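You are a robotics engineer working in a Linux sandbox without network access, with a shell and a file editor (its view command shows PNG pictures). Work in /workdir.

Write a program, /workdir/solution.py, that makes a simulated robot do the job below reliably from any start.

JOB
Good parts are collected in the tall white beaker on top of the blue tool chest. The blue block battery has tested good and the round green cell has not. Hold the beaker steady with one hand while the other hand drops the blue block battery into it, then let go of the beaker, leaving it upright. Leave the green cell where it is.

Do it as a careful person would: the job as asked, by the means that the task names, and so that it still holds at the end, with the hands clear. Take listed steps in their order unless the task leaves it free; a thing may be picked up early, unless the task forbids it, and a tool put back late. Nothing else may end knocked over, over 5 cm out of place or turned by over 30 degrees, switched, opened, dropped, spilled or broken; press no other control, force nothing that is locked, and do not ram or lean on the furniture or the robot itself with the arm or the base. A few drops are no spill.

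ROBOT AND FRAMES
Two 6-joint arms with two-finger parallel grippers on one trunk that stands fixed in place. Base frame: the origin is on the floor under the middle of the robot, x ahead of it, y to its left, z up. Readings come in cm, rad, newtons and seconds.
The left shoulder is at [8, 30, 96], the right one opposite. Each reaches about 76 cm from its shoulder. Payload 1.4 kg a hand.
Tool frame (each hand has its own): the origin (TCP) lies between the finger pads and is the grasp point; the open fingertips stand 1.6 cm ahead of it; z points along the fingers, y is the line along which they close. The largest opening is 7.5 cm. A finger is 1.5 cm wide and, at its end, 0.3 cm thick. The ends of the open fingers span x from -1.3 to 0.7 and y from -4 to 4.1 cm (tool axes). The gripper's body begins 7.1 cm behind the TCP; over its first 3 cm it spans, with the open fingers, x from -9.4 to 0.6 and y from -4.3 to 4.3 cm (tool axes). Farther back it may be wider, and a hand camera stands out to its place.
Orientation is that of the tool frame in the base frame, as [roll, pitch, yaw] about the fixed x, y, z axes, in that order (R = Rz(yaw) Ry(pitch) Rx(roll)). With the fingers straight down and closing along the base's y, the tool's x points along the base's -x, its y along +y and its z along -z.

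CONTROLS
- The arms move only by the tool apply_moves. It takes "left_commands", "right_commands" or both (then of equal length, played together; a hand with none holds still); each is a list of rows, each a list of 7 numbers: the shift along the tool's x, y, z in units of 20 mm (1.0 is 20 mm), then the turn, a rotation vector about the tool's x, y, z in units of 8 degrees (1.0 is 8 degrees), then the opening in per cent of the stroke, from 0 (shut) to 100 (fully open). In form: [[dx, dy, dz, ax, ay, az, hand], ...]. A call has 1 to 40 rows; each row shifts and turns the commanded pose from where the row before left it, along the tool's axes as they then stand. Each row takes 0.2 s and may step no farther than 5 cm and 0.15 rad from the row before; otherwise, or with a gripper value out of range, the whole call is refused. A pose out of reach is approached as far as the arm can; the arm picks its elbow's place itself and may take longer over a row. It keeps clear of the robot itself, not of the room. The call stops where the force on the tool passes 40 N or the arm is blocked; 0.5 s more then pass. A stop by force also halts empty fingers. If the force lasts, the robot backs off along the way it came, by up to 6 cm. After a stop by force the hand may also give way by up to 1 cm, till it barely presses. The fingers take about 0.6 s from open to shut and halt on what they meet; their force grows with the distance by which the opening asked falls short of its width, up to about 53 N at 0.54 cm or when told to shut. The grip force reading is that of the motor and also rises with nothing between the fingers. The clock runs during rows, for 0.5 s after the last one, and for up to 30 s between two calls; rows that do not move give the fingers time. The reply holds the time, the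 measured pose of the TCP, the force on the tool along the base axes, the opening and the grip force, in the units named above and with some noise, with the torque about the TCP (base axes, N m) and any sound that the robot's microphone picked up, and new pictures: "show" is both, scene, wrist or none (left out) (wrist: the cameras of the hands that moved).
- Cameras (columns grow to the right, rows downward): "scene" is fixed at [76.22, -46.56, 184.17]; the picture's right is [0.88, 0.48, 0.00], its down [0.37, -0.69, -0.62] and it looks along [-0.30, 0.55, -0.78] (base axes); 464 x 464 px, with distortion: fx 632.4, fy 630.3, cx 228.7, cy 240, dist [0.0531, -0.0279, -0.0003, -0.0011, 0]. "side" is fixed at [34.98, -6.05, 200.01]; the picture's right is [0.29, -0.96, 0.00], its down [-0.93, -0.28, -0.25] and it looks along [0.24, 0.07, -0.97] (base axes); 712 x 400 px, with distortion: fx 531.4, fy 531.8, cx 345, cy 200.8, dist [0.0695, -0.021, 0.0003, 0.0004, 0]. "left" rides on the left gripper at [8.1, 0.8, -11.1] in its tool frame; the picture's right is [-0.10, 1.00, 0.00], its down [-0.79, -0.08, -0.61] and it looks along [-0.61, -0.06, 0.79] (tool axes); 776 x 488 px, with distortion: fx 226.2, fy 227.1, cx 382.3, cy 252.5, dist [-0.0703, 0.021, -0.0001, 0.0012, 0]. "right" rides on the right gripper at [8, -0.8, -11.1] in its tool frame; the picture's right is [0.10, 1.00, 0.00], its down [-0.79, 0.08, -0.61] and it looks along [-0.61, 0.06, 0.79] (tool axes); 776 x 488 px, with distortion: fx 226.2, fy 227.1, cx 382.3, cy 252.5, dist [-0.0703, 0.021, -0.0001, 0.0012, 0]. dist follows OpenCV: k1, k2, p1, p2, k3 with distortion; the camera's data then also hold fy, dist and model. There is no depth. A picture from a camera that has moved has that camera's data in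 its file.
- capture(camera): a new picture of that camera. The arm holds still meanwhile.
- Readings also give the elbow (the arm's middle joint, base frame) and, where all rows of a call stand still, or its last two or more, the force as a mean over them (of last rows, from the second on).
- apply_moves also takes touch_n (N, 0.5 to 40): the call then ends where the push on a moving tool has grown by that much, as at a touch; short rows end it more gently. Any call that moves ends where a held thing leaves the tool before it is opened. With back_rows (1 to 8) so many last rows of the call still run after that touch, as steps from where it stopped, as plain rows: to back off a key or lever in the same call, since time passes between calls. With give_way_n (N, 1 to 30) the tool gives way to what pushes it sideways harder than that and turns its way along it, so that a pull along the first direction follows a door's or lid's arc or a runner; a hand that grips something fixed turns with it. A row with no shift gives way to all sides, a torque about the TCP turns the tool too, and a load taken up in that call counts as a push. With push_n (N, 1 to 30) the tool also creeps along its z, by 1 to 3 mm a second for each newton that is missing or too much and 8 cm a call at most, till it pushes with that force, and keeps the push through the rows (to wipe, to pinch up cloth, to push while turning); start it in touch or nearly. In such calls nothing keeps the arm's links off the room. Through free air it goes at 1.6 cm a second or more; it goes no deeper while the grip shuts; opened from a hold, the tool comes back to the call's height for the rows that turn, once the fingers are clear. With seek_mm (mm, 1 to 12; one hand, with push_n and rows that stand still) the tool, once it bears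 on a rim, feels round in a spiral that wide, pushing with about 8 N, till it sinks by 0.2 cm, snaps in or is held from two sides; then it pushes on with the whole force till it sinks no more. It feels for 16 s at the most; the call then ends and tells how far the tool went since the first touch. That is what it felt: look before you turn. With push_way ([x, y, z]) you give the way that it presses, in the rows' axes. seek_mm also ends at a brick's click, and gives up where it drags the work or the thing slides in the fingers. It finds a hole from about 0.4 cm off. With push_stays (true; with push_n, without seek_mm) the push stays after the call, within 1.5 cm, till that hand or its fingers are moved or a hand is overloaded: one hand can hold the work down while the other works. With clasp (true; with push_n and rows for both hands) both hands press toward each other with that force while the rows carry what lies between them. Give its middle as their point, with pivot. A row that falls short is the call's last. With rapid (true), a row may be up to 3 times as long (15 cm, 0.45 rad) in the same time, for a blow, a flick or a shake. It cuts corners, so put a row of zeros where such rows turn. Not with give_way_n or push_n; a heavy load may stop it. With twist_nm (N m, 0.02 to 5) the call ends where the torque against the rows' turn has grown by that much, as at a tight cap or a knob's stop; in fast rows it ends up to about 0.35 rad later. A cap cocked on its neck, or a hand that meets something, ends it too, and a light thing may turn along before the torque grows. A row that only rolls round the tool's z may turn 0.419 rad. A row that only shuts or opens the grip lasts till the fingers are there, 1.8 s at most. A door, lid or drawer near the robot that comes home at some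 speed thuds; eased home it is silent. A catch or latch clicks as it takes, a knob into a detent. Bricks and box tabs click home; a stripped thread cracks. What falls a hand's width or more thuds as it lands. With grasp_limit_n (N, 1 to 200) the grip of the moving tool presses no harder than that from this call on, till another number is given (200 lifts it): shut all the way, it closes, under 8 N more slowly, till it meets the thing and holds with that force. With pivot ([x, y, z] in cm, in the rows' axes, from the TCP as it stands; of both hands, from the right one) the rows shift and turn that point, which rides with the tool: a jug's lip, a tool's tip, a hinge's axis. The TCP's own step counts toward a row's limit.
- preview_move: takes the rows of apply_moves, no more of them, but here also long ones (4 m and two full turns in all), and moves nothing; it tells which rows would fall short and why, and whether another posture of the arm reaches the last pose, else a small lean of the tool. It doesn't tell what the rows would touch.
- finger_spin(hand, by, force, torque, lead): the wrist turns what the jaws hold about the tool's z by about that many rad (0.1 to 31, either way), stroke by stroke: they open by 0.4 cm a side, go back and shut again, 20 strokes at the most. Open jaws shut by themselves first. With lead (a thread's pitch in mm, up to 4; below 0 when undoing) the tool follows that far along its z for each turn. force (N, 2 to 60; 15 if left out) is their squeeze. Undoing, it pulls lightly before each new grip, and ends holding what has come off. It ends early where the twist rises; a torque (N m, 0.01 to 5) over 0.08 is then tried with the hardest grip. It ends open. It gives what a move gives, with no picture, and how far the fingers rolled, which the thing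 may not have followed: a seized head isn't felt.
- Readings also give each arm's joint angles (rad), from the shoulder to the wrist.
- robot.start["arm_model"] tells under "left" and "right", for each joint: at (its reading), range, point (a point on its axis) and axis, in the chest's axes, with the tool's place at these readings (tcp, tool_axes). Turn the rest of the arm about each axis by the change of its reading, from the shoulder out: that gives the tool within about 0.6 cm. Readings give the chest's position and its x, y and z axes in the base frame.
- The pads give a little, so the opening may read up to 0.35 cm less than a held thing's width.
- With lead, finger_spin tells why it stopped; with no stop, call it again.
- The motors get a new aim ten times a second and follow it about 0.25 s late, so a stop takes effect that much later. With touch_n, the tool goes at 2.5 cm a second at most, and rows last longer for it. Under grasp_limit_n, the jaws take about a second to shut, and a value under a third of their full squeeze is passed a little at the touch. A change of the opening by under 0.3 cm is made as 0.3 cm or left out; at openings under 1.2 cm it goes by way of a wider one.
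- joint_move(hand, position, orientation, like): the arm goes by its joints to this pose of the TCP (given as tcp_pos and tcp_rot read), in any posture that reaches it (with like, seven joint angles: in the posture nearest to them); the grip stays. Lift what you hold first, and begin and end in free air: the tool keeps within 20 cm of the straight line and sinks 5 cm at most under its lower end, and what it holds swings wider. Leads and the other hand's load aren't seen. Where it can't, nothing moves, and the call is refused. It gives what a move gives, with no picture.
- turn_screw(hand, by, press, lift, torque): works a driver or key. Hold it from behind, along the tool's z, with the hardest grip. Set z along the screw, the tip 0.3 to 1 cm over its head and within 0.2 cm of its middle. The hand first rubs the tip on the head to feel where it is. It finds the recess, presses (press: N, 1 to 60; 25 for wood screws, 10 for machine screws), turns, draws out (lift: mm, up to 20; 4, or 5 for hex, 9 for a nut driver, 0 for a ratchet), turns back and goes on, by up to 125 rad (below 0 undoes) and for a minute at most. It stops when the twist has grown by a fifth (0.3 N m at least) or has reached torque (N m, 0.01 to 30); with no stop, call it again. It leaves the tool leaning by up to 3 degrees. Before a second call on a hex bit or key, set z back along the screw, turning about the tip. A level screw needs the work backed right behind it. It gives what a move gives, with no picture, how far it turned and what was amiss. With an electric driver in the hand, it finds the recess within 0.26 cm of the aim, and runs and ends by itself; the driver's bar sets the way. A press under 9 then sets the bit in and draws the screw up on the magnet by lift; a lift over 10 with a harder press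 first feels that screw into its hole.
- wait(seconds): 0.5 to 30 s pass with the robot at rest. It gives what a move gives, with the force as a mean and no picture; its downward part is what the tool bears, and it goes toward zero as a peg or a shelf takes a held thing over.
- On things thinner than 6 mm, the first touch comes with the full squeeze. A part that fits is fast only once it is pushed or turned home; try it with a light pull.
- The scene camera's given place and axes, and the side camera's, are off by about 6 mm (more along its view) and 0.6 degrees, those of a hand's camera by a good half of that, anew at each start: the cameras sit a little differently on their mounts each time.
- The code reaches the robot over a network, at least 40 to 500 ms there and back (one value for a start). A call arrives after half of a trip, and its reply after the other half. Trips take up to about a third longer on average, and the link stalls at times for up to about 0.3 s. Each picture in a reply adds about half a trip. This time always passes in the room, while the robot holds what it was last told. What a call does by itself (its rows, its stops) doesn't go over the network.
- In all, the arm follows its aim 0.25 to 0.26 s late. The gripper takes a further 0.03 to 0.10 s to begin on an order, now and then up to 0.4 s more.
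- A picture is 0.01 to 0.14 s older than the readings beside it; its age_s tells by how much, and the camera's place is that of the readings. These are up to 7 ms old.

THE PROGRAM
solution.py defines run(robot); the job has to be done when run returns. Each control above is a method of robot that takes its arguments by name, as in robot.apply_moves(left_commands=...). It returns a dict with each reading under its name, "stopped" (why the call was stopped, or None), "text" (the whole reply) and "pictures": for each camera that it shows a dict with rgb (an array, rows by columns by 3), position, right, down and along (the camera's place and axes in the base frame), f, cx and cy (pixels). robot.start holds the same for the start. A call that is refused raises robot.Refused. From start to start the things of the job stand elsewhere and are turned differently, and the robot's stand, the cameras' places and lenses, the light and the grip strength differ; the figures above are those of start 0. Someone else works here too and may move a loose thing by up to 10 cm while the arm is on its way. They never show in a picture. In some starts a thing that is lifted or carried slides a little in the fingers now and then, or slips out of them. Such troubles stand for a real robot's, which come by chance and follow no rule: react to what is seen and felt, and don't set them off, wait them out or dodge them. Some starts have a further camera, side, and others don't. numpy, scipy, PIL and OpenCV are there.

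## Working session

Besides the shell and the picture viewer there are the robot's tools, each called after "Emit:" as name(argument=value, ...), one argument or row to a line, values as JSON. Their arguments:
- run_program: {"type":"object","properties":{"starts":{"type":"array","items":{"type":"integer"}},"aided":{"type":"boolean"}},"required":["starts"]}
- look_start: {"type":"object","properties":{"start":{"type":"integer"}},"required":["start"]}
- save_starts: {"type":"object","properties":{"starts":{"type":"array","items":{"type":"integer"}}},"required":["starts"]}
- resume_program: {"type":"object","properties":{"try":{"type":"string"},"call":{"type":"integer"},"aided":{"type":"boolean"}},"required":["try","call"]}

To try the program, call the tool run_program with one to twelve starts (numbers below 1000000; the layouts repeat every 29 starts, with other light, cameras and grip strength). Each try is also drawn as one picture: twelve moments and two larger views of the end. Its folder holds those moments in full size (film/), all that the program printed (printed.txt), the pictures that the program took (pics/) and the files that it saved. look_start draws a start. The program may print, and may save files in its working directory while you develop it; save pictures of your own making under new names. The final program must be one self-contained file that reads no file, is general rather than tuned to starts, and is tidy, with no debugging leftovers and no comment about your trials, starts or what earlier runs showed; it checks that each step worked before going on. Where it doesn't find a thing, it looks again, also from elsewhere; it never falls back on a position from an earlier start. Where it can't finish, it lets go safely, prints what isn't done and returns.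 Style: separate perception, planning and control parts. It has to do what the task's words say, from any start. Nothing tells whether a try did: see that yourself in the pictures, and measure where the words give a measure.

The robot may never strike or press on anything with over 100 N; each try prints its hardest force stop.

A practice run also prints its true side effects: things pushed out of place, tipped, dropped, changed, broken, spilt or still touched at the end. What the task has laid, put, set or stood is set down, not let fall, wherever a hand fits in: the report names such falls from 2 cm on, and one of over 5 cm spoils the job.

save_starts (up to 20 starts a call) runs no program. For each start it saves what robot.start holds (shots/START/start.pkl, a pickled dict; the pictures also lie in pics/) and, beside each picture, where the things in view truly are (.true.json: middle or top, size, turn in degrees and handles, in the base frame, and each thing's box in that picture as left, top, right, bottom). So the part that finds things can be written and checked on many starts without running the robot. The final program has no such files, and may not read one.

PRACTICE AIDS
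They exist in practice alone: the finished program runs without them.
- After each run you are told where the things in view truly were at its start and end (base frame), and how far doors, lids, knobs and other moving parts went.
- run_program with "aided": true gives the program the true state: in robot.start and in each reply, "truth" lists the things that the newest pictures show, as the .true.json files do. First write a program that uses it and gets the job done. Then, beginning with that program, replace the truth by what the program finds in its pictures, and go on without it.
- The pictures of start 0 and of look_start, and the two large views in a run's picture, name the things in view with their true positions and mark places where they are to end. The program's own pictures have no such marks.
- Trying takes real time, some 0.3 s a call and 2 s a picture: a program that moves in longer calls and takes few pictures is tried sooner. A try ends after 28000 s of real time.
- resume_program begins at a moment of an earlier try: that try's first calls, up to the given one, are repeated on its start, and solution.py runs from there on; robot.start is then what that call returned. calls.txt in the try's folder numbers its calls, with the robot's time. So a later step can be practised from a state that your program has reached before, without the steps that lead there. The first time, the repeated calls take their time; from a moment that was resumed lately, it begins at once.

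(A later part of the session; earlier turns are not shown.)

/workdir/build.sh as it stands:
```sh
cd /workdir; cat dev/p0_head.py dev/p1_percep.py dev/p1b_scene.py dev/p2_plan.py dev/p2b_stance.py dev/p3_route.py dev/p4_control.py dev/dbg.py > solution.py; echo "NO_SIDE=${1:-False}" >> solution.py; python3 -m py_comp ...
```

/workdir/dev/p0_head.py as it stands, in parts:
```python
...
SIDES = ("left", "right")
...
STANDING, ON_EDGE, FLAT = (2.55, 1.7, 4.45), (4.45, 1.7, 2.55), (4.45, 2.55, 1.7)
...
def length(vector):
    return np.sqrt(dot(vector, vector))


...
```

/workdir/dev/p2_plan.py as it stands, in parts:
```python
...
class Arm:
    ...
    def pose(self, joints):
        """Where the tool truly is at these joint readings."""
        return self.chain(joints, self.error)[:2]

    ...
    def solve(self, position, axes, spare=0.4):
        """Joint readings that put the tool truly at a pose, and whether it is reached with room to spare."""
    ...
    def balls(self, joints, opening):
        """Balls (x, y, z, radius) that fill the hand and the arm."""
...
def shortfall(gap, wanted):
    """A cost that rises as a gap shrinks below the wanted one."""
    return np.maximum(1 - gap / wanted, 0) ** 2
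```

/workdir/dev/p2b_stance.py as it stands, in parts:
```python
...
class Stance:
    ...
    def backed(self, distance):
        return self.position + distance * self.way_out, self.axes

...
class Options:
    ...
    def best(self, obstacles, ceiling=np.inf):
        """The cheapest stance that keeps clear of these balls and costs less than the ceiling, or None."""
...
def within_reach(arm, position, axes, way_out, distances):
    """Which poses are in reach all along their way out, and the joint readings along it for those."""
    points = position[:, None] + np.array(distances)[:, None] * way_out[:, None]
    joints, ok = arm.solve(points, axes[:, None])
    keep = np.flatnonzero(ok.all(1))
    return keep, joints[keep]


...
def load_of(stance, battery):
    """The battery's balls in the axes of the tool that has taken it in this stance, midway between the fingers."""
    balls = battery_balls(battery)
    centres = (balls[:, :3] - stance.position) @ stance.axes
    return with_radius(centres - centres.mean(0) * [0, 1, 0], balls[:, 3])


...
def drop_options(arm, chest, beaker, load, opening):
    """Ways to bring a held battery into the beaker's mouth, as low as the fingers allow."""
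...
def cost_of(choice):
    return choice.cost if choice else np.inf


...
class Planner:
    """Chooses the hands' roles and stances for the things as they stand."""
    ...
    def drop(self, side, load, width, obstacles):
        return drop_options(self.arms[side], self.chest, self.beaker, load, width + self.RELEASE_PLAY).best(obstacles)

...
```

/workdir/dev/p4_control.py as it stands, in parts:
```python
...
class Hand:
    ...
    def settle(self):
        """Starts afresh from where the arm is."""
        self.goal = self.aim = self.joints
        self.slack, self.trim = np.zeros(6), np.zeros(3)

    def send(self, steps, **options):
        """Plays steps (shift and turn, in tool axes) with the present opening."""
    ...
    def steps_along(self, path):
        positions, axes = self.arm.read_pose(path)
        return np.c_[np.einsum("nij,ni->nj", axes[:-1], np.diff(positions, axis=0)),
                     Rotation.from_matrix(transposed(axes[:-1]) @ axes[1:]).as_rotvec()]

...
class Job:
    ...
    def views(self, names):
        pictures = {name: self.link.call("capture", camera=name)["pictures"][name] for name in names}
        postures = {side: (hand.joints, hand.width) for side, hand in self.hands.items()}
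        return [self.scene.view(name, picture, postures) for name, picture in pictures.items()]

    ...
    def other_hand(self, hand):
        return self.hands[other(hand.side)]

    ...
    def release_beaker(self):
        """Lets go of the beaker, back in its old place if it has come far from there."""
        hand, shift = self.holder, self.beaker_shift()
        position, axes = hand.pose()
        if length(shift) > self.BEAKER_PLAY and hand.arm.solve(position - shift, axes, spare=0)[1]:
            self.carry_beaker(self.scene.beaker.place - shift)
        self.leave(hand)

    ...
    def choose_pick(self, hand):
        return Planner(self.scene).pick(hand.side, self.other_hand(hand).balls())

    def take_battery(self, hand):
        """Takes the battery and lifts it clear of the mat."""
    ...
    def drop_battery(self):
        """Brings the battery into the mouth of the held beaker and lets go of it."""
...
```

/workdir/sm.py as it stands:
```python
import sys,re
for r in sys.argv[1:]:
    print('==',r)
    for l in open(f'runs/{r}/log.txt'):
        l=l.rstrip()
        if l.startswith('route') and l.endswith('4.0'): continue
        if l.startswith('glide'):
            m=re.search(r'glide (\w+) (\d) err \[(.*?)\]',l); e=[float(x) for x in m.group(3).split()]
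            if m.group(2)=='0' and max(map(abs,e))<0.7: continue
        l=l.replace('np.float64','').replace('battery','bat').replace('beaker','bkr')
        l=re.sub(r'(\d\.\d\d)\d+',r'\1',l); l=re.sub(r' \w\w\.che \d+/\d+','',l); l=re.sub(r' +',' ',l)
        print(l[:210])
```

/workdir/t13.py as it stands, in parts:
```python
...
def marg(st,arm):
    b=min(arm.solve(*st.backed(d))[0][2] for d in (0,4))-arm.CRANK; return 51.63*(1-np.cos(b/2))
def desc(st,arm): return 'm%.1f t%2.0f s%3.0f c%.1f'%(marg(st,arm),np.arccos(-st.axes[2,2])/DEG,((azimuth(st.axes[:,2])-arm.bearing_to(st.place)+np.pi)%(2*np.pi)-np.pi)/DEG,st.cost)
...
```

```bash
cd /workdir && cat > ed.py <<'EOF'
class Ed:
    def __init__(s,p): s.p='/workdir/dev/'+p; s.s=open(s.p).read()
    def __enter__(s): return s
    def __call__(s,a,b,cnt=1):
        assert s.s.count(a)==cnt,(a,s.s.count(a)); s.s=s.s.replace(a,b)
    def __exit__(s,t,*a):
        if t is None: open(s.p,'w').write(s.s)
EOF
python3 - <<'EOF'
from ed import Ed
with Ed('p2_plan.py') as r:
    r('''    TOOL = np.array([4.4, 0.0, 16.63])
''','''    TOOL = np.array([4.4, 0.0, 16.63])
    LEAST_BEND = 0.27               # with a straighter elbow the arm follows badly
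''')
    r('''    def solve(self, position, axes, spare=0.4):
        """Joint readings that put the tool truly at a pose, and whether it is reached with room to spare."""''',
'''    def solve(self, position, axes, spare=0.2):
        """Joint readings that put the tool truly at a pose, or nearest to it, and whether reach is left to spare."""''')
    r('''        span = np.hypot(far, high)
        bend = np.arccos(np.clip((span ** 2 - self.UPPER ** 2 - self.FORE ** 2)
                                 / (2 * self.UPPER * self.FORE), -1, 1))
''','''        squares, product = self.UPPER ** 2 + self.FORE ** 2, 2 * self.UPPER * self.FORE
        span, longest = np.hypot(far, high), np.sqrt(squares + product * np.cos(self.LEAST_BEND + self.error[2]))
        bend = np.arccos(np.maximum((np.minimum(span, longest) ** 2 - squares) / product, -1))
''')
    r('''        return joints, ((self.UPPER + self.FORE - span > spare) & (inside > 0.15 * spare)
                        & (joints[..., 2] > self.CRANK + 0.03))
''','''        return joints, (longest - span > spare) & (inside > 0.06)
''')
with Ed('p2b_stance.py') as r:
    r('''def within_reach(arm, position, axes, way_out, distances):
    """Which poses are in reach all along their way out, and the joint readings along it for those."""
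    points = position[:, None] + np.array(distances)[:, None] * way_out[:, None]
    joints, ok = arm.solve(points, axes[:, None])
''','''def within_reach(arm, position, axes, way_out, distances, spare=0.2):
    """Which poses are in reach, and nearly so all along their way out, and the joint readings along it for those."""
    points = position[:, None] + np.array(distances)[:, None] * way_out[:, None]
    joints, ok = arm.solve(points, axes[:, None], spare - 0.2 * np.array(distances))
''')
    r('''    return (shortfall(joints[..., 2] - arm.CRANK, 0.7) + 0.3 * (joints[..., 4] - np.pi / 2) ** 2
''','''    return (5 * shortfall(joints[..., 2] - arm.CRANK - arm.LEAST_BEND, 0.3) + 0.3 * (joints[..., 4] - np.pi / 2) ** 2
''')
    r('''def drop_options(arm, chest, beaker, load, opening):''','''def drop_options(arm, chest, beaker, load, opening, spare):''')
    r('''way_out, (0, 4))''','''way_out, (0, 4), spare)''')
    r('''        return drop_options(self.arms[side], self.chest, self.beaker, load, width + self.RELEASE_PLAY).best(obstacles)
''','''        options = drop_options(self.arms[side], self.chest, self.beaker, load, width + self.RELEASE_PLAY, 0.1)
        return options.best(obstacles)

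    def collecting_cost(self, side, obstacles):
        """What it costs this hand to take the battery and drop it in as the things stand."""
        pick = self.pick(side, obstacles)
        return cost_of(pick and self.drop(side, load_of(pick, self.battery), STANDING[0], obstacles)) + cost_of(pick)
''')
    r('''                             STANDING[0] + self.RELEASE_PLAY)
''','''                             STANDING[0] + self.RELEASE_PLAY, 1.1)
''')
    r('''if all(arm.solve(*pair[0].backed(distance))[1] for distance in (0, 4))]''','''if arm.solve(*pair[0].backed(0))[1]]''')
with Ed('p3_route.py') as r:
    r('''samples[arm.solve(*arm.pose(samples), spare=0.6)[1] & (samples[:, 2] > arm.CRANK + 0.2)]''','''samples[arm.solve(*arm.pose(samples))[1] & (samples[:, 2] > arm.CRANK)]''')
with Ed('p4_control.py') as r:
    r('''        self.send(self.steps_along(np.array(aims)))
        self.goal, self.aim = corners[-1], aims[-1]
        if length(self.arm.pose(self.goal)[0] - self.pose()[0]) > 3:
            self.settle()
''','''        self.send(self.steps_along(np.array(aims)))
        self.goal, self.aim = corners[-1], aims[-1]
        if length(self.arm.pose(self.goal)[0] - self.pose()[0]) > 3:
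            self.send(self.steps_along(np.array(aims[::-1])))
            self.settle()
''')
    r('''            if "battery" in seen and cost_of(self.choose_pick(self.other_hand(self.holder))) < 8:
                self.collect()
''','''            if "battery" in seen:
                self.collect(12)
''')
    r('''        self.collect()
        self.release_beaker()

    def collect(self):
        self.take_battery(self.other_hand(self.holder))
        self.drop_battery()
''','''        self.collect(np.inf)
        self.release_beaker()

    def collect(self, ceiling):
        """Has the free hand drop the battery into the held beaker, unless that is too awkward."""
        hand = self.other_hand(self.holder)
        if Planner(self.scene).collecting_cost(hand.side, self.holder.balls()) < ceiling:
            self.take_battery(hand)
            self.drop_battery()
''')
EOF
sed -i 's|for d in (0,4))-arm.CRANK|for d in (0,))-arm.CRANK|' t13.py; time python3 t13.py "range(29)"
```

```text
0 left 5.3 | pinch m2.5 t63 s  0 c0.3 | pick m1.7 t50 s  6 c2.3 2.55 | drop m3.4 t72 s 15 c1.0 h 1.5 in 1.9 gap 2.2  (0.9s)
1 left 3.4 | pinch m1.7 t66 s  0 c0.8 | pick m4.9 t50 s 40 c0.2 1.7 | drop m5.3 t72 s 15 c1.0 h 1.5 in 1.7 gap 1.9  (1.0s)
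2 left 3.1 | pinch m2.1 t66 s  0 c0.6 | pick m7.7 t55 s 10 c0.0 1.7 | drop m2.6 t72 s 30 c0.9 h 1.5 in 1.9 gap 1.8  (0.8s)
3 left 9.4 | pinch m1.4 t78 s 10 c4.4 | pick m18.9 t70 s  7 c2.4 2.55 | drop m2.5 t63 s 45 c0.7 h 1.5 in 1.8 gap 2.1  (1.9s)
4 left 10.7 | pinch m2.2 t69 s  0 c1.0 | pick m1.7 t55 s 37 c7.1 1.7 | drop m1.8 t63 s 30 c0.6 h 1.5 in 2.2 gap 2.0  (1.3s)
5 right 8.0 | pinch m2.9 t57 s 20 c0.1 | pick m5.6 t60 s 16 c0.0 1.7 | drop m2.0 t81 s  0 c1.0 h 1.5 in 1.8 gap 2.2 RELAY pick m12.4 t65 s 20 c0.4 down [-19.1 -10.6] m7.2 t65 s-45 c0.9 (1.5s)
6 left 5.8 | pinch m1.5 t75 s  0 c2.4 | pick m3.3 t55 s 14 c0.8 1.7 | drop m1.9 t63 s 30 c0.9 h 1.5 in 2.1 gap 1.7  (0.7s)
7 left 0.7 | pinch m3.1 t51 s-10 c0.0 | pick m4.6 t45 s  5 c0.2 1.7 | drop m4.5 t63 s 30 c0.6 h 1.5 in 1.9 gap 2.0  (0.7s)
8 left 3.0 | pinch m2.9 t60 s-10 c0.1 | pick m1.4 t55 s  9 c2.0 2.55 | drop m8.6 t72 s 30 c0.5 h 1.5 in 2.3 gap 2.4  (0.8s)
9 right 9.4 | pinch m1.8 t63 s 10 c0.4 | pick m4.4 t65 s 27 c0.1 1.7 | drop m2.2 t90 s-15 c1.3 h 2.5 in 1.7 gap 1.8 RELAY pick m12.1 t60 s  1 c0.0 down [-19.1  -6.1] m3.0 t60 s-30 c1.1 (0.9s)
10 right 21.0 | pinch m1.3 t63 s -7 c0.3 | pick m3.8 t60 s -0 c0.0 1.7 | drop m1.7 t99 s  0 c2.6 h 2.5 in 1.8 gap 1.3 RELAY pick m12.0 t60 s-18 c0.3 down [-19.1 -15.1] m10.4 t60 s 30 c0.3 SHIFT [-1.44  2.63  0.  ] (2.0s)
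11 left 2.4 | pinch m2.1 t63 s  0 c0.3 | pick m15.0 t65 s-24 c0.1 1.7 | drop m1.8 t72 s 45 c0.5 h 1.5 in 2.2 gap 2.2  (0.9s)
12 left 0.7 | pinch m3.3 t45 s-20 c0.0 | pick m6.5 t45 s  7 c0.2 1.7 | drop m2.5 t63 s 30 c0.5 h 1.5 in 1.9 gap 2.2  (0.8s)
13 left 7.2 | pinch m1.9 t75 s-10 c2.1 | pick m2.0 t55 s 41 c2.7 2.55 | drop m2.8 t72 s 30 c0.7 h 1.5 in 2.3 gap 2.5  (0.7s)
14 left 9.1 | pinch m1.8 t78 s  0 c3.8 | pick m3.4 t60 s-45 c0.2 1.7 | drop m1.7 t90 s  0 c1.4 h 2.5 in 1.9 gap 1.6  (0.2s)
15 left 21.0 | pinch m5.9 t45 s -4 c0.0 | pick m3.3 t70 s 13 c1.0 1.7 | drop m1.5 t99 s  0 c1.5 h 2.5 in 1.9 gap 2.0  SHIFT [-6.91 -4.03  0.  ] (1.0s)
16 left 14.0 | pinch m6.1 t45 s-30 c0.1 | pick m2.7 t80 s -4 c0.7 1.7 | drop m1.7 t90 s  0 c0.8 h 2.5 in 2.0 gap 2.0 RELAY pick m1.3 t40 s-28 c6.0 down [-19.1 -12.1] m21.2 t40 s-15 c0.8 (0.7s)
17 left 4.1 | pinch m1.9 t72 s  0 c1.5 | pick m7.0 t45 s -3 c1.0 2.55 | drop m3.7 t63 s 45 c0.5 h 1.5 in 2.2 gap 2.2  (0.8s)
18 left 3.0 | pinch m2.0 t63 s  0 c0.3 | pick m4.3 t55 s 56 c1.4 1.7 | drop m2.9 t63 s 45 c0.5 h 1.5 in 2.1 gap 2.3  (0.9s)
19 left 1.2 | pinch m3.1 t54 s-10 c0.0 | pick m2.9 t55 s 48 c0.2 1.7 | drop m4.7 t72 s 15 c0.5 h 1.5 in 1.9 gap 2.1  (0.8s)
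20 left 4.6 | pinch m2.1 t75 s  0 c2.0 | pick m14.7 t60 s 22 c0.1 1.7 | drop m1.9 t63 s 30 c0.6 h 1.5 in 2.1 gap 1.9  (0.8s)
21 left 1.4 | pinch m2.4 t57 s-10 c0.0 | pick m13.8 t60 s-20 c0.3 2.55 | drop m4.7 t72 s 30 c0.4 h 1.5 in 2.4 gap 2.3  (0.9s)
22 left 2.3 | pinch m2.5 t54 s-10 c0.0 | pick m2.6 t50 s 15 c0.5 1.7 | drop m1.7 t72 s 15 c0.8 h 1.5 in 1.8 gap 2.1  (0.7s)
23 left 2.1 | pinch m2.1 t63 s 10 c0.3 | pick m13.9 t55 s-40 c0.2 1.7 | drop m2.7 t63 s 45 c0.7 h 1.5 in 2.0 gap 1.9  (1.0s)
24 left 0.7 | pinch m3.4 t45 s-10 c0.0 | pick m4.9 t55 s 52 c0.2 1.7 | drop m3.8 t63 s 30 c0.5 h 1.5 in 2.1 gap 2.0  (0.7s)
25 left 4.0 | pinch m1.8 t66 s  0 c0.7 | pick m16.9 t75 s-17 c0.9 2.55 | drop m5.0 t72 s 30 c0.8 h 1.5 in 1.9 gap 1.9  (0.9s)
26 right 16.7 | pinch m1.3 t78 s  0 c4.6 | pick m4.3 t60 s-18 c0.3 2.55 | drop m1.8 t99 s  0 c3.1 h 2.5 in 1.2 gap 1.6 RELAY pick m11.4 t60 s -1 c0.0 down [-19.1  -4.6] m4.3 t60 s 15 c0.8 (3.2s)
27 left 16.5 | pinch m7.6 t45 s -4 c0.0 | pick m2.7 t70 s -1 c0.3 2.55 | drop m1.5 t99 s  0 c3.1 h 2.5 in 1.1 gap 1.7  SHIFT [-2.33 -3.49  0.  ] (1.0s)
28 left 14.9 | pinch m0.8 t81 s 10 c10.1 | pick m10.2 t60 s -4 c0.0 1.7 | drop m3.3 t90 s 15 c1.3 h 2.5 in 1.9 gap 1.7  (1.9s)
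real	0m36.984s
user	0m34.713s
sys	0m2.246s
```

```bash
cd /workdir && sh build.sh
```

```text
(no output)
```

Emit:
run_program(
  starts=[10,28],
  aided=true,
)

```text
start 10: the program ran to its end; ended at 228 s after 98 calls; force stops 0; side effects: none; picture: runs/015_start10/film.png
truly, at the start (base frame, cm): block battery middle [59.0, -17.0, 98.4], turned -94.0 degrees; water beaker middle [68.2, -15.6, 102.5], turned 108.0 degrees; rechargeable cell middle [60.0, 6.0, 96.7], turned -90.0 degrees; top tool chest drawer middle [66.1, 5.0, 87.2], slid to 0.0 (shut 0.0, open 37.5); second tool chest drawer middle [66.1, 5.0, 77.9], slid to 0.0 (shut 0.0, open 37.5); third tool chest drawer middle [66.1, 5.0, 68.5], slid to 0.0 (shut 0.0, open 37.5)
truly, at the end (base frame, cm): block battery middle [69.3, -13.9, 98.8], turned -57.0 degrees; water beaker middle [68.2, -15.5, 102.5], turned 109.0 degrees; rechargeable cell middle [60.0, 6.0, 96.7], turned -90.0 degrees
truly, parts that move: top tool chest drawer slides from 0 (shut) to 375 (open) mm: 0 at the start, 0 to 0 on the way, 0 at the end; second tool chest drawer slides from 0 (shut) to 375 (open) mm: 0 at the start, 0 to 0 on the way, 0 at the end; third tool chest drawer slides from 0 (shut) to 375 (open) mm: 0 at the start, 0 to 0 on the way, 0 at the end; fourth tool chest drawer slides from 0 (shut) to 375 (open) mm: 0 at the start, 0 to 0 on the way, 0 at the end
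Done: the battery is in the beaker, which stands upright and free.

start 28: the program ran to its end; ended at 214 s after 86 calls; force stops 0; side effects: none; picture: runs/015_start28/film.png
truly, at the start (base frame, cm): block battery middle [62.0, -16.2, 98.4], turned -170.0 degrees; water beaker middle [69.5, -1.6, 102.5], turned -21.0 degrees; rechargeable cell middle [61.5, 25.0, 96.7], turned -90.0 degrees; top tool chest drawer middle [71.1, 10.0, 87.2], slid to 0.0 (shut 0.0, open 37.5); second tool chest drawer middle [71.1, 10.0, 77.9], slid to 0.0 (shut 0.0, open 37.5); third tool chest drawer middle [71.1, 10.0, 68.5], slid to 0.0 (shut 0.0, open 37.5)
truly, at the end (base frame, cm): block battery middle [66.9, -8.9, 98.8], turned 147.0 degrees; water beaker middle [64.8, -8.8, 102.5], turned -22.0 degrees; rechargeable cell middle [61.5, 25.0, 96.7], turned -90.0 degrees
truly, parts that move: top tool chest drawer slides from 0 (shut) to 375 (open) mm: 0 at the start, 0 to 0 on the way, 0 at the end; second tool chest drawer slides from 0 (shut) to 375 (open) mm: 0 at the start, 0 to 0 on the way, 0 at the end; third tool chest drawer slides from 0 (shut) to 375 (open) mm: 0 at the start, 0 to 0 on the way, 0 at the end; fourth tool chest drawer slides from 0 (shut) to 375 (open) mm: 0 at the start, 0 to 0 on the way, 0 at the end
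Done: the battery is in the beaker, which stands upright and free.
```

```bash
cd /workdir; python3 sm.py 015_start10 015_start28 | cut -c1-200
```

```text
== 015_start10
t=12 look all seen batbeache: bea [ 68.26 -15.59] bat [ 59.11 -16.92] 87 4.45 sc.bea 69/70 sc.bat 32/32 si.bea 69/70 si.bat 2/32 le.bea 63/66 le.bat 29/32 ri.bea 61/68 ri.bat 29/32 TRUE bat [59.0, -17
('right', (20.95), 'relay', array([ 56.96, -11.54, 2.44]), 'shift', array([-1.45, 2.63, 0. ]))
t=27 look right bat seen batbeache: bea [ 67.99 -15.67] bat [ 58.74 -17. ] 87 4.45 sc.bea 61/67 sc.bat 0/0 si.bea 69/70 si.bat 25/32 ri.bea 41/44 ri.bat 28/32 TRUE bat [59.0, -17.0, 98.4] y-94 t0 bkr 
t=32 look right bat seen batbeache: bea [ 67.87 -15.69] bat [ 58.64 -17.02] 86 4.45 sc.bea 67/70 sc.bat 0/0 si.bea 69/70 si.bat 8/32 ri.bea 32/37 ri.bat 29/32 TRUE bat [59.0, -17.0, 98.4] y-94 t0 bkr 
bat width 2.59 tilt 59.99 cost 0.28
t=51 look right chest seen beache: bea [ 67.85 -15.68] sc.bea 56/58 si.bea 69/70 ri.bea 40/46 TRUE bat [56.5, -12.5, 101.4] y-40 t1 bkr [68.2, -15.6, 102.5] y108 t0
t=66 look all seen batbeache: bea [ 67.79 -15.62] bat [ 57.13 -12.12] 140 4.45 sc.bea 69/70 sc.bat 32/32 si.bea 69/70 si.bat 0/32 le.bea 60/66 le.bat 32/32 ri.bea 63/67 ri.bat 26/32 TRUE bat [57.4, -1
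('right', (15.64), 'relay', None, 'shift', array([-1.43, 2.63, 0. ]))
t=82 look right bkr seen batbeache: bea [ 67.78 -15.61] bat [ 57.11 -12.16] 141 4.45 sc.bea 32/34 sc.bat 29/29 si.bea 69/70 si.bat 0/32 ri.bea 56/56 ri.bat 0/0 TRUE bat [57.4, -12.2, 98.4] y-40 t0 bkr
t=93 look right bkr seen batbeache: bea [ 67.75 -15.61] bat [ 57.08 -12.16] 142 4.45 sc.bea 28/29 sc.bat 32/32 si.bea 65/65 si.bat 0/32 ri.bea 39/40 ri.bat 0/0 TRUE bat [57.4, -12.2, 98.4] y-40 t0 bkr
t=105 look right bkr seen batbeache: bea [ 67.76 -15.61] bat [ 57.08 -12.15] 142 4.45 sc.bea 29/30 sc.bat 32/32 si.bea 62/64 si.bat 0/32 ri.bea 41/41 ri.bat 0/0 TRUE bat [57.4, -12.2, 98.4] y-40 t0 bk
pinch width 0.96 27.7 expected 0.86 tilt 63.0
t=119 look right bkr seen batbeache: bea [ 67.6 -15.7] bat [ 57.07 -12.16] 142 4.45 sc.bea 30/31 sc.bat 32/32 si.bea 39/39 si.bat 0/32 ri.bea 38/38 ri.bat 0/0 TRUE bat [57.4, -12.2, 98.4] y-40 t0 bkr 
glide right 0 err [-0.11 -0.09 -0.91] trim [-0.01 0.08 -0.35] [-7.8, -1.4, -4.9]
glide right 1 err [ 0.06 -0.11 0.37] trim [-0.02 0.07 0.09] [8.2, 2.2, 2.8]
t=137 look right bkr seen batbeache: bea [ 66.51 -12.93] bat [ 57.06 -12.12] 142 4.45 sc.bea 26/29 sc.bat 14/17 si.bea 37/39 si.bat 0/17 ri.bea 27/37 ri.bat 0/0 TRUE bat [57.4, -12.2, 98.4] y-40 t0 bk
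t=151 look left bat seen batbeache: bea [ 66.68 -13.01] bat [ 57.16 -12.17] 141 4.45 sc.bea 22/28 sc.bat 12/15 si.bea 35/38 si.bat 0/13 le.bea 42/47 le.bat 30/32 TRUE bat [57.4, -12.2, 98.4] y-40 t0 b
t=162 look left bat seen batbeache: bea [ 66.63 -13.05] bat [ 57.23 -12.22] 139 4.45 sc.bea 23/28 sc.bat 13/15 si.bea 37/39 si.bat 0/15 le.bea 22/39 le.bat 16/16 TRUE bat [57.4, -12.2, 98.4] y-40 t0 b
bat width 1.68 tilt 59.99 cost 0.00
route left 2 2.5
t=186 look left bkr seen beache: bea [ 66.59 -13.06] sc.bea 22/28 si.bea 33/39 le.bea 9/12 TRUE bat [61.3, -7.0, 119.4] y-35 t38 bkr [67.1, -13.0, 102.7] y109 t2
t=191 look left bkr seen beache: bea [ 66.68 -13.06] sc.bea 12/21 si.bea 32/35 le.bea 13/20 TRUE bat [65.2, -10.6, 115.5] y-36 t38 bkr [67.1, -13.0, 102.7] y109 t3
t=196 look left bkr seen beache: bea [ 66.84 -13.18] sc.bea 10/14 si.bea 30/34 le.bea 20/28 TRUE bat [65.8, -11.3, 111.7] y-36 t39 bkr [67.1, -13.0, 102.7] y109 t3
room in mouth 1.16 cost 2.80 tilt 99.0
glide left 0 err [ 0.33 -0.31 -1.57] trim [0.04 0. 0.26] [0.4, -0.7, -1.9]
glide right 0 err [-0.24 -0.22 -1.04] trim [-0.06 0.12 -0.15] [-8.0, -1.1, -4.3]
t=215 look right bkr seen beache: bea [ 67.67 -15.53] sc.bea 21/30 si.bea 37/39 ri.bea 30/38 TRUE bat [69.2, -13.9, 99.0] y-57 t2 bkr [68.0, -15.5, 102.7] y109 t2
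t=228 look all seen beache: bea [ 67.9 -15.77] sc.bea 69/70 si.bea 69/70 le.bea 60/66 ri.bea 63/67 TRUE bat [69.3, -13.9, 98.8] y-57 t0 bkr [68.2, -15.5, 102.5] y109 t0
Done: the bat is in the bkr, which stands upright and free.
== 015_start28
t=14 look all seen batbeache: bea [69.79 -1.83] bat [ 62.38 -16.43] 192 4.45 sc.bea 69/70 sc.bat 30/32 si.bea 57/70 si.bat 32/32 le.bea 57/67 le.bat 18/20 ri.bea 62/67 ri.bat 29/30 TRUE bat [62.0, -16
('right', (15.72), 'relay', array([62.22, 3.75, 3.16]), 'shift', array([0., 0., 0.]))
t=30 look right bat seen batbeache: bea [69.67 -1.89] bat [ 62.17 -16.61] 191 4.45 sc.bea 68/70 sc.bat 32/32 si.bea 57/70 si.bat 32/32 ri.bea 43/49 ri.bat 28/29 TRUE bat [62.0, -16.2, 98.4] y-170 t0 b
t=35 look right bat seen batbeache: bea [69.65 -1.91] bat [ 62.17 -16.59] 189 4.45 sc.bea 68/70 sc.bat 32/32 si.bea 57/70 si.bat 32/32 ri.bea 30/43 ri.bat 15/15 TRUE bat [62.0, -16.2, 98.4] y-170 t0 b
bat width 1.68 tilt 70.0 cost 6.85e-08
t=58 look right chest seen beache: bea [69.68 -1.87] sc.bea 69/70 si.bea 55/70 ri.bea 20/32 TRUE bat [60.5, 4.5, 101.4] y-178 t1 bkr [69.5, -1.6, 102.5] y-21 t0
t=77 look all seen batbeache: bea [64.9 -9.1] bat [62.23 3.88] 181 4.45 sc.bea 45/46 sc.bat 32/32 si.bea 60/65 si.bat 18/32 le.bea 59/65 le.bat 28/29 ri.bea 53/59 ri.bat 19/29 TRUE bat [62.0, 4.1, 98.
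('right', (4.80), 'relay', None, 'shift', array([0., 0., 0.]))
t=90 look right bkr seen batbeache: bea [64.88 -9.1 ] bat [62.17 3.84] 180 4.45 sc.bea 45/46 sc.bat 32/32 si.bea 58/64 si.bat 17/32 ri.bea 54/54 ri.bat 12/26 TRUE bat [62.0, 4.1, 98.4] y-178 t0 bkr [6
t=101 look right bkr seen batbeache: bea [64.89 -9.07] bat [62.16 3.84] 180 4.45 sc.bea 41/44 sc.bat 32/32 si.bea 55/61 si.bat 16/32 ri.bea 38/41 ri.bat 15/32 TRUE bat [62.0, 4.1, 98.4] y-178 t0 bkr [
t=112 look right bkr seen batbeache: bea [64.9 -9.04] bat [62.17 3.84] 180 4.45 sc.bea 39/43 sc.bat 32/32 si.bea 57/61 si.bat 17/32 ri.bea 40/42 ri.bat 17/32 TRUE bat [62.0, 4.1, 98.4] y-178 t0 bkr [6
glide right 1 err [-0.02 0. 0.1 ] trim [ 0.03 -0.09 -0.19] [-1.4, 0.2, 0.7]
pinch width 0.87 23.7 expected 0.86 tilt 63.0
t=128 look right bkr seen batbeache: bea [64.96 -8.95] bat [62.13 3.93] -7 4.45 sc.bea 40/42 sc.bat 32/32 si.bea 48/55 si.bat 17/32 ri.bea 37/42 ri.bat 26/32 TRUE bat [62.0, 4.1, 98.4] y-178 t0 bkr [6
t=141 look left bat seen batbeache: bea [64.84 -8.8 ] bat [62.05 4.08] -1 4.45 sc.bea 37/42 sc.bat 28/32 si.bea 52/55 si.bat 31/32 le.bea 46/47 le.bat 30/32 TRUE bat [62.0, 4.1, 98.4] y-178 t0 bkr [64
t=148 look left bat seen batbeache: bea [64.81 -8.78] bat [62.05 4.05] -2 4.45 sc.bea 36/42 sc.bat 30/32 si.bea 49/55 si.bat 28/32 le.bea 26/36 le.bat 18/29 TRUE bat [62.0, 4.1, 98.4] y-178 t0 bkr [64
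bat width 1.68 tilt 59.99 cost 0.03
t=168 look left bkr seen beache: bea [64.84 -8.8 ] sc.bea 34/42 si.bea 46/52 TRUE bat [62.0, -6.0, 120.2] y147 t28 bkr [64.8, -8.8, 102.6] y-21 t1
t=176 look left bkr seen beache: bea [64.85 -8.79] sc.bea 30/42 si.bea 47/52 le.bea 22/22 TRUE bat [64.6, -7.7, 114.3] y147 t28 bkr [64.8, -8.8, 102.6] y-21 t1
t=183 look left bkr seen beache: bea [64.85 -8.77] sc.bea 30/40 si.bea 48/51 le.bea 28/31 TRUE bat [65.7, -7.9, 110.6] y147 t29 bkr [64.8, -8.8, 102.6] y-22 t2
room in mouth 1.88 cost 1.83 tilt 90.0
t=189 heard: thud
t=211 look all seen beache: bea [64.77 -8.91] sc.bea 46/46 si.bea 58/65 le.bea 58/65 ri.bea 50/58 TRUE bat [66.9, -8.9, 98.8] y147 t0 bkr [64.8, -8.8, 102.5] y-22 t0
Done: the bat is in the bkr, which stands upright and free.
```

```bash
cd /workdir && python3 - <<'EOF'
from ed import Ed
with Ed('p1_percep.py') as r:
    r('''        """Whether most of a thing's outline lies on edges in all views taken together."""
        return sum(self.met[key] - 0.72 * count for key, count in self.in_view.items() if key[1] == name) > 0
''','''        """Whether nearly all of a thing's outline lies on edges in a fixed view, or most of it in all views."""
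        counts = {key[0]: (self.met[key], count) for key, count in self.in_view.items() if key[1] == name}
        return (any(met >= 0.9 * max(count, 25) for camera, (met, count) in counts.items() if camera not in SIDES)
                or sum(met - 0.72 * count for met, count in counts.values()) > 0)
''')
EOF
sh build.sh
```

```text
(no output)
```

Emit:
run_program(
  starts=[59,60,62,64,65,66,69,70,75,76,77,78],
  aided=true,
)

```text
start 59: the program ran to its end; ended at 122 s after 60 calls; force stops 0; side effects: none; picture: runs/016_start59/film.png
truly, at the start (base frame, cm): block battery middle [58.2, -14.2, 98.4], turned 57.0 degrees; water beaker middle [61.3, -2.1, 102.5], turned -54.0 degrees; rechargeable cell middle [60.0, 10.5, 96.7], turned -90.0 degrees; top tool chest drawer middle [66.1, 10.0, 87.2], slid to 0.0 (shut 0.0, open 37.5); second tool chest drawer middle [66.1, 10.0, 77.9], slid to 0.0 (shut 0.0, open 37.5); third tool chest drawer middle [66.1, 10.0, 68.5], slid to 0.0 (shut 0.0, open 37.5); fourth tool chest drawer middle [66.1, 10.0, 59.2], slid to 0.0 (shut 0.0, open 37.5)
truly, at the end (base frame, cm): block battery middle [60.5, -1.5, 97.3], turned 53.0 degrees; water beaker middle [61.7, -2.1, 102.5], turned -55.0 degrees; rechargeable cell middle [60.0, 10.5, 96.7], turned -90.0 degrees
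truly, parts that move: top tool chest drawer slides from 0 (shut) to 375 (open) mm: 0 at the start, 0 to 0 on the way, 0 at the end; second tool chest drawer slides from 0 (shut) to 375 (open) mm: 0 at the start, 0 to 0 on the way, 0 at the end; third tool chest drawer slides from 0 (shut) to 375 (open) mm: 0 at the start, 0 to 0 on the way, 0 at the end; fourth tool chest drawer slides from 0 (shut) to 375 (open) mm: 0 at the start, 0 to 0 on the way, 0 at the end
Done: the battery is in the beaker, which stands upright and free.

start 60: the program ran to its end; ended at 118 s after 61 calls; force stops 0; side effects: none; picture: runs/016_start60/film.png
truly, at the start (base frame, cm): block battery middle [61.7, -14.3, 98.4], turned -154.0 degrees; water beaker middle [61.6, -0.6, 102.5], turned 70.0 degrees; rechargeable cell middle [60.0, 11.0, 96.7], turned -90.0 degrees; top tool chest drawer middle [66.1, 10.0, 87.2], slid to -0.0 (shut 0.0, open 37.5); second tool chest drawer middle [66.1, 10.0, 77.9], slid to 0.0 (shut 0.0, open 37.5); third tool chest drawer middle [66.1, 10.0, 68.5], slid to 0.0 (shut 0.0, open 37.5); fourth tool chest drawer middle [66.1, 10.0, 59.2], slid to 0.0 (shut 0.0, open 37.5)
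truly, at the end (base frame, cm): block battery middle [63.1, -0.6, 97.7], turned 52.0 degrees; water beaker middle [62.3, -1.6, 102.5], turned 82.0 degrees; rechargeable cell middle [60.0, 11.0, 96.7], turned -90.0 degrees
truly, parts that move: top tool chest drawer slides from 0 (shut) to 375 (open) mm: -0 at the start, -0 to -0 on the way, -0 at the end; second tool chest drawer slides from 0 (shut) to 375 (open) mm: 0 at the start, 0 to 0 on the way, 0 at the end; third tool chest drawer slides from 0 (shut) to 375 (open) mm: 0 at the start, 0 to 0 on the way, 0 at the end; fourth tool chest drawer slides from 0 (shut) to 375 (open) mm: 0 at the start, 0 to 0 on the way, 0 at the end
Done: the battery is in the beaker, which stands upright and free.

start 62: the program ran to its end; ended at 90 s after 39 calls; force stops 0; side effects: none; picture: runs/016_start62/film.png
truly, at the start (base frame, cm): block battery middle [65.0, -13.1, 98.4], turned 29.0 degrees; water beaker middle [60.4, -4.7, 102.5], turned -82.0 degrees; rechargeable cell middle [60.0, 10.3, 96.7], turned -90.0 degrees; top tool chest drawer middle [66.1, 10.0, 87.2], slid to 0.0 (shut 0.0, open 37.5); second tool chest drawer middle [66.1, 10.0, 77.9], slid to 0.0 (shut 0.0, open 37.5); third tool chest drawer middle [66.1, 10.0, 68.5], slid to 0.0 (shut 0.0, open 37.5); fourth tool chest drawer middle [66.1, 10.0, 59.2], slid to 0.0 (shut 0.0, open 37.5)
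truly, at the end (base frame, cm): block battery middle [65.0, -13.1, 98.4], turned 29.0 degrees; water beaker middle [61.3, -5.6, 102.5], turned -69.0 degrees; rechargeable cell middle [60.0, 10.3, 96.7], turned -90.0 degrees
truly, parts that move: top tool chest drawer slides from 0 (shut) to 375 (open) mm: 0 at the start, 0 to 0 on the way, 0 at the end; second tool chest drawer slides from 0 (shut) to 375 (open) mm: 0 at the start, 0 to 0 on the way, 0 at the end; third tool chest drawer slides from 0 (shut) to 375 (open) mm: 0 at the start, 0 to 0 on the way, 0 at the end; fourth tool chest drawer slides from 0 (shut) to 375 (open) mm: 0 at the start, 0 to 0 on the way, 0 at the end
Setback: the things stand out of the hands' reach.
Setback: the things stand out of the hands' reach.
Not done: the battery isn't in the beaker (the things stand out of the hands' reach).

start 64: the program ran to its end; ended at 139 s after 60 calls; force stops 0; side effects: none; picture: runs/016_start64/film.png
truly, at the start (base frame, cm): block battery middle [68.5, -27.0, 98.4], turned -171.0 degrees; water beaker middle [61.4, -8.6, 102.5], turned -2.0 degrees; rechargeable cell middle [60.0, 13.6, 96.7], turned -90.0 degrees; top tool chest drawer middle [66.1, 5.0, 87.2], slid to 0.0 (shut 0.0, open 37.5); second tool chest drawer middle [66.1, 5.0, 77.9], slid to 0.0 (shut 0.0, open 37.5); third tool chest drawer middle [66.1, 5.0, 68.5], slid to 0.0 (shut 0.0, open 37.5)
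truly, at the end (base frame, cm): block battery middle [61.5, -7.9, 97.3], turned -139.0 degrees; water beaker middle [62.3, -9.0, 102.5], turned 6.0 degrees; rechargeable cell middle [60.0, 13.6, 96.7], turned -90.0 degrees
truly, parts that move: top tool chest drawer slides from 0 (shut) to 375 (open) mm: 0 at the start, 0 to 0 on the way, 0 at the end; second tool chest drawer slides from 0 (shut) to 375 (open) mm: 0 at the start, 0 to 0 on the way, 0 at the end; third tool chest drawer slides from 0 (shut) to 375 (open) mm: 0 at the start, 0 to 0 on the way, 0 at the end
Done: the battery is in the beaker, which stands upright and free.

start 65: the program ran to its end; ended at 153 s after 75 calls; force stops 0; side effects: none; picture: runs/016_start65/film.png
truly, at the start (base frame, cm): block battery middle [58.8, -8.7, 98.4], turned -153.0 degrees; water beaker middle [52.0, 2.0, 102.5], turned 5.0 degrees; rechargeable cell middle [50.0, 21.8, 96.7], turned -90.0 degrees; top tool chest drawer middle [56.1, 15.0, 87.2], slid to 0.0 (shut 0.0, open 37.5); second tool chest drawer middle [56.1, 15.0, 77.9], slid to 0.0 (shut 0.0, open 37.5); third tool chest drawer middle [56.1, 15.0, 68.5], slid to 0.0 (shut 0.0, open 37.5); fourth tool chest drawer middle [56.1, 15.0, 59.2], slid to 0.0 (shut 0.0, open 37.5); console top shell middle [73.0, 24.8, 97.9], turned -87.0 degrees; disc drive middle [75.9, -8.0, 98.0], turned -95.0 degrees
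truly, at the end (base frame, cm): block battery middle [62.6, 3.8, 98.8], turned -149.0 degrees; water beaker middle [61.6, 3.7, 102.5], turned 7.0 degrees; rechargeable cell middle [50.0, 21.8, 96.7], turned -90.0 degrees; top tool chest drawer middle [56.1, 15.0, 87.2], slid to 0.0 (shut 0.0, open 37.5); console top shell middle [73.0, 24.8, 97.9], turned -87.0 degrees
truly, parts that move: top tool chest drawer slides from 0 (shut) to 375 (open) mm: 0 at the start, 0 to 0 on the way, 0 at the end; second tool chest drawer slides from 0 (shut) to 375 (open) mm: 0 at the start, 0 to 0 on the way, 0 at the end; third tool chest drawer slides from 0 (shut) to 375 (open) mm: 0 at the start, 0 to 0 on the way, 0 at the end; fourth tool chest drawer slides from 0 (shut) to 375 (open) mm: 0 at the start, 0 to 0 on the way, 0 at the end
Setback: the left hand can't get at the beaker.
Done: the battery is in the beaker, which stands upright and free.

start 66: the program ran to its end; ended at 118 s after 61 calls; force stops 0; side effects: none; picture: runs/016_start66/film.png
truly, at the start (base frame, cm): block battery middle [69.0, -14.2, 98.4], turned 113.0 degrees; water beaker middle [54.4, -3.2, 102.5], turned 46.0 degrees; rechargeable cell middle [55.0, 16.1, 96.7], turned -90.0 degrees; top tool chest drawer middle [61.1, 10.0, 87.2], slid to 0.0 (shut 0.0, open 37.5); second tool chest drawer middle [61.1, 10.0, 77.9], slid to 0.0 (shut 0.0, open 37.5); third tool chest drawer middle [61.1, 10.0, 68.5], slid to 0.0 (shut 0.0, open 37.5)
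truly, at the end (base frame, cm): block battery middle [54.1, -3.3, 98.8], turned 153.0 degrees; water beaker middle [54.5, -3.3, 102.5], turned 45.0 degrees; rechargeable cell middle [55.0, 16.1, 96.7], turned -90.0 degrees; top tool chest drawer middle [61.1, 10.0, 87.2], slid to 0.0 (shut 0.0, open 37.5)
truly, parts that move: top tool chest drawer slides from 0 (shut) to 375 (open) mm: 0 at the start, 0 to 0 on the way, 0 at the end; second tool chest drawer slides from 0 (shut) to 375 (open) mm: 0 at the start, 0 to 0 on the way, 0 at the end; third tool chest drawer slides from 0 (shut) to 375 (open) mm: 0 at the start, 0 to 0 on the way, 0 at the end
Done: the battery is in the beaker, which stands upright and free.

start 69: the program ran to its end; ended at 134 s after 60 calls; force stops 0; side effects: none; picture: runs/016_start69/film.png
truly, at the start (base frame, cm): block battery middle [55.7, -13.4, 98.4], turned 174.0 degrees; water beaker middle [58.9, -2.8, 102.5], turned 47.0 degrees; rechargeable cell middle [60.0, 8.8, 96.7], turned -90.0 degrees; top tool chest drawer middle [66.1, 5.0, 87.2], slid to 0.0 (shut 0.0, open 37.5); second tool chest drawer middle [66.1, 5.0, 77.9], slid to 0.0 (shut 0.0, open 37.5); third tool chest drawer middle [66.1, 5.0, 68.5], slid to 0.0 (shut 0.0, open 37.5)
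truly, at the end (base frame, cm): block battery middle [58.5, -1.9, 97.3], turned -145.0 degrees; water beaker middle [59.3, -2.9, 102.5], turned 47.0 degrees; rechargeable cell middle [60.0, 8.8, 96.7], turned -90.0 degrees
truly, parts that move: top tool chest drawer slides from 0 (shut) to 375 (open) mm: 0 at the start, 0 to 0 on the way, 0 at the end; second tool chest drawer slides from 0 (shut) to 375 (open) mm: 0 at the start, 0 to 0 on the way, 0 at the end; third tool chest drawer slides from 0 (shut) to 375 (open) mm: 0 at the start, 0 to 0 on the way, 0 at the end
Done: the battery is in the beaker, which stands upright and free.

start 70: the program ran to its end; ended at 119 s after 60 calls; force stops 0; side effects: none; picture: runs/016_start70/film.png
truly, at the start (base frame, cm): block battery middle [57.1, -10.6, 98.4], turned 28.0 degrees; water beaker middle [49.7, 9.1, 102.5], turned -77.0 degrees; rechargeable cell middle [50.0, 26.1, 96.7], turned -90.0 degrees; top tool chest drawer middle [56.1, 15.0, 87.2], slid to 0.0 (shut 0.0, open 37.5); second tool chest drawer middle [56.1, 15.0, 77.9], slid to 0.0 (shut 0.0, open 37.5); third tool chest drawer middle [56.1, 15.0, 68.5], slid to 0.0 (shut 0.0, open 37.5); fourth tool chest drawer middle [56.1, 15.0, 59.2], slid to 0.0 (shut 0.0, open 37.5); console top shell middle [73.0, 29.1, 97.9], turned -87.0 degrees; disc drive middle [75.9, -8.0, 98.0], turned -95.0 degrees
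truly, at the end (base frame, cm): block battery middle [49.9, 9.6, 98.8], turned 74.0 degrees; water beaker middle [49.9, 8.6, 102.5], turned -77.0 degrees; rechargeable cell middle [50.0, 26.1, 96.7], turned -90.0 degrees; top tool chest drawer middle [56.1, 15.0, 87.2], slid to 0.0 (shut 0.0, open 37.5); console top shell middle [73.0, 29.1, 97.9], turned -87.0 degrees
truly, parts that move: top tool chest drawer slides from 0 (shut) to 375 (open) mm: 0 at the start, 0 to 0 on the way, 0 at the end; second tool chest drawer slides from 0 (shut) to 375 (open) mm: 0 at the start, 0 to 0 on the way, 0 at the end; third tool chest drawer slides from 0 (shut) to 375 (open) mm: 0 at the start, 0 to 0 on the way, 0 at the end; fourth tool chest drawer slides from 0 (shut) to 375 (open) mm: 0 at the start, 0 to 0 on the way, 0 at the end
Done: the battery is in the beaker, which stands upright and free.

start 75: the program ran to its end; ended at 144 s after 60 calls; force stops 0; side effects: none; picture: runs/016_start75/film.png
truly, at the start (base frame, cm): block battery middle [60.0, -25.3, 98.4], turned 84.0 degrees; water beaker middle [55.8, -13.3, 102.5], turned 11.0 degrees; rechargeable cell middle [50.0, 7.0, 96.7], turned -90.0 degrees; top tool chest drawer middle [56.1, 5.0, 87.2], slid to 0.0 (shut 0.0, open 37.5); second tool chest drawer middle [56.1, 5.0, 77.9], slid to 0.0 (shut 0.0, open 37.5); third tool chest drawer middle [56.1, 5.0, 68.5], slid to 0.0 (shut 0.0, open 37.5)
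truly, at the end (base frame, cm): water beaker middle [55.8, -13.6, 102.5], turned 17.0 degrees; rechargeable cell middle [50.0, 7.0, 96.7], turned -90.0 degrees; top tool chest drawer middle [56.1, 5.0, 87.2], slid to 0.0 (shut 0.0, open 37.5); disc drive middle [75.9, -18.0, 98.0], turned -95.0 degrees
truly, parts that move: top tool chest drawer slides from 0 (shut) to 375 (open) mm: 0 at the start, 0 to 0 on the way, 0 at the end; second tool chest drawer slides from 0 (shut) to 375 (open) mm: 0 at the start, 0 to 0 on the way, 0 at the end; third tool chest drawer slides from 0 (shut) to 375 (open) mm: 0 at the start, 0 to 0 on the way, 0 at the end
Done: the battery is in the beaker, which stands upright and free.

start 76: the program ran to its end; ended at 116 s after 60 calls; force stops 0; side effects: none; picture: runs/016_start76/film.png
truly, at the start (base frame, cm): block battery middle [56.9, -17.1, 98.4], turned -110.0 degrees; water beaker middle [55.1, -8.5, 102.5], turned 3.0 degrees; rechargeable cell middle [55.0, 7.4, 96.7], turned -90.0 degrees; top tool chest drawer middle [61.1, 5.0, 87.2], slid to 0.0 (shut 0.0, open 37.5); second tool chest drawer middle [61.1, 5.0, 77.9], slid to 0.0 (shut 0.0, open 37.5); third tool chest drawer middle [61.1, 5.0, 68.5], slid to 0.0 (shut 0.0, open 37.5)
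truly, at the end (base frame, cm): block battery middle [55.2, -9.8, 98.8], turned -127.0 degrees; water beaker middle [55.4, -8.9, 102.5], turned 5.0 degrees; rechargeable cell middle [55.0, 7.4, 96.7], turned -90.0 degrees; top tool chest drawer middle [61.1, 5.0, 87.2], slid to 0.0 (shut 0.0, open 37.5)
truly, parts that move: top tool chest drawer slides from 0 (shut) to 375 (open) mm: 0 at the start, 0 to 0 on the way, 0 at the end; second tool chest drawer slides from 0 (shut) to 375 (open) mm: 0 at the start, 0 to 0 on the way, 0 at the end; third tool chest drawer slides from 0 (shut) to 375 (open) mm: 0 at the start, 0 to 0 on the way, 0 at the end
Done: the battery is in the beaker, which stands upright and free.

start 77: the program ran to its end; ended at 157 s after 72 calls; force stops 0; side effects: none; picture: runs/016_start77/film.png
truly, at the start (base frame, cm): block battery middle [56.1, -3.4, 98.4], turned 76.0 degrees; water beaker middle [56.6, 7.3, 102.5], turned -112.0 degrees; rechargeable cell middle [55.0, 21.7, 96.7], turned -90.0 degrees; top tool chest drawer middle [61.1, 20.0, 87.2], slid to 0.0 (shut 0.0, open 37.5); second tool chest drawer middle [61.1, 20.0, 77.9], slid to 0.0 (shut 0.0, open 37.5); third tool chest drawer middle [61.1, 20.0, 68.5], slid to 0.0 (shut 0.0, open 37.5); fourth tool chest drawer middle [61.1, 20.0, 59.2], slid to 0.0 (shut 0.0, open 37.5)
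truly, at the end (base frame, cm): block battery middle [63.8, 0.3, 98.9], turned 51.0 degrees; water beaker middle [62.3, 1.7, 102.5], turned -112.0 degrees; rechargeable cell middle [55.0, 21.7, 96.7], turned -90.0 degrees; top tool chest drawer middle [61.1, 20.0, 87.2], slid to 0.0 (shut 0.0, open 37.5)
truly, parts that move: top tool chest drawer slides from 0 (shut) to 375 (open) mm: 0 at the start, 0 to 0 on the way, 0 at the end; second tool chest drawer slides from 0 (shut) to 375 (open) mm: 0 at the start, 0 to 0 on the way, 0 at the end; third tool chest drawer slides from 0 (shut) to 375 (open) mm: 0 at the start, 0 to 0 on the way, 0 at the end; fourth tool chest drawer slides from 0 (shut) to 375 (open) mm: 0 at the start, 0 to 0 on the way, 0 at the end
Setback: the left hand can't get at the beaker.
Done: the battery is in the beaker, which stands upright and free.

start 78: the program ran to its end; ended at 119 s after 60 calls; force stops 0; side effects: none; picture: runs/016_start78/film.png
truly, at the start (base frame, cm): block battery middle [56.3, -21.7, 98.4], turned 31.0 degrees; water beaker middle [60.8, -8.4, 102.5], turned 83.0 degrees; rechargeable cell middle [60.0, 11.0, 96.7], turned -90.0 degrees; top tool chest drawer middle [66.1, 5.0, 87.2], slid to 0.0 (shut 0.0, open 37.5); second tool chest drawer middle [66.1, 5.0, 77.9], slid to 0.0 (shut 0.0, open 37.5); third tool chest drawer middle [66.1, 5.0, 68.5], slid to 0.0 (shut 0.0, open 37.5)
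truly, at the end (base frame, cm): block battery middle [61.0, -7.9, 97.3], turned 6.0 degrees; water beaker middle [61.4, -9.2, 102.5], turned 92.0 degrees; rechargeable cell middle [60.0, 11.0, 96.7], turned -90.0 degrees
truly, parts that move: top tool chest drawer slides from 0 (shut) to 375 (open) mm: 0 at the start, 0 to 0 on the way, 0 at the end; second tool chest drawer slides from 0 (shut) to 375 (open) mm: 0 at the start, 0 to 0 on the way, 0 at the end; third tool chest drawer slides from 0 (shut) to 375 (open) mm: 0 at the start, 0 to 0 on the way, 0 at the end
Done: the battery is in the beaker, which stands upright and free.
```

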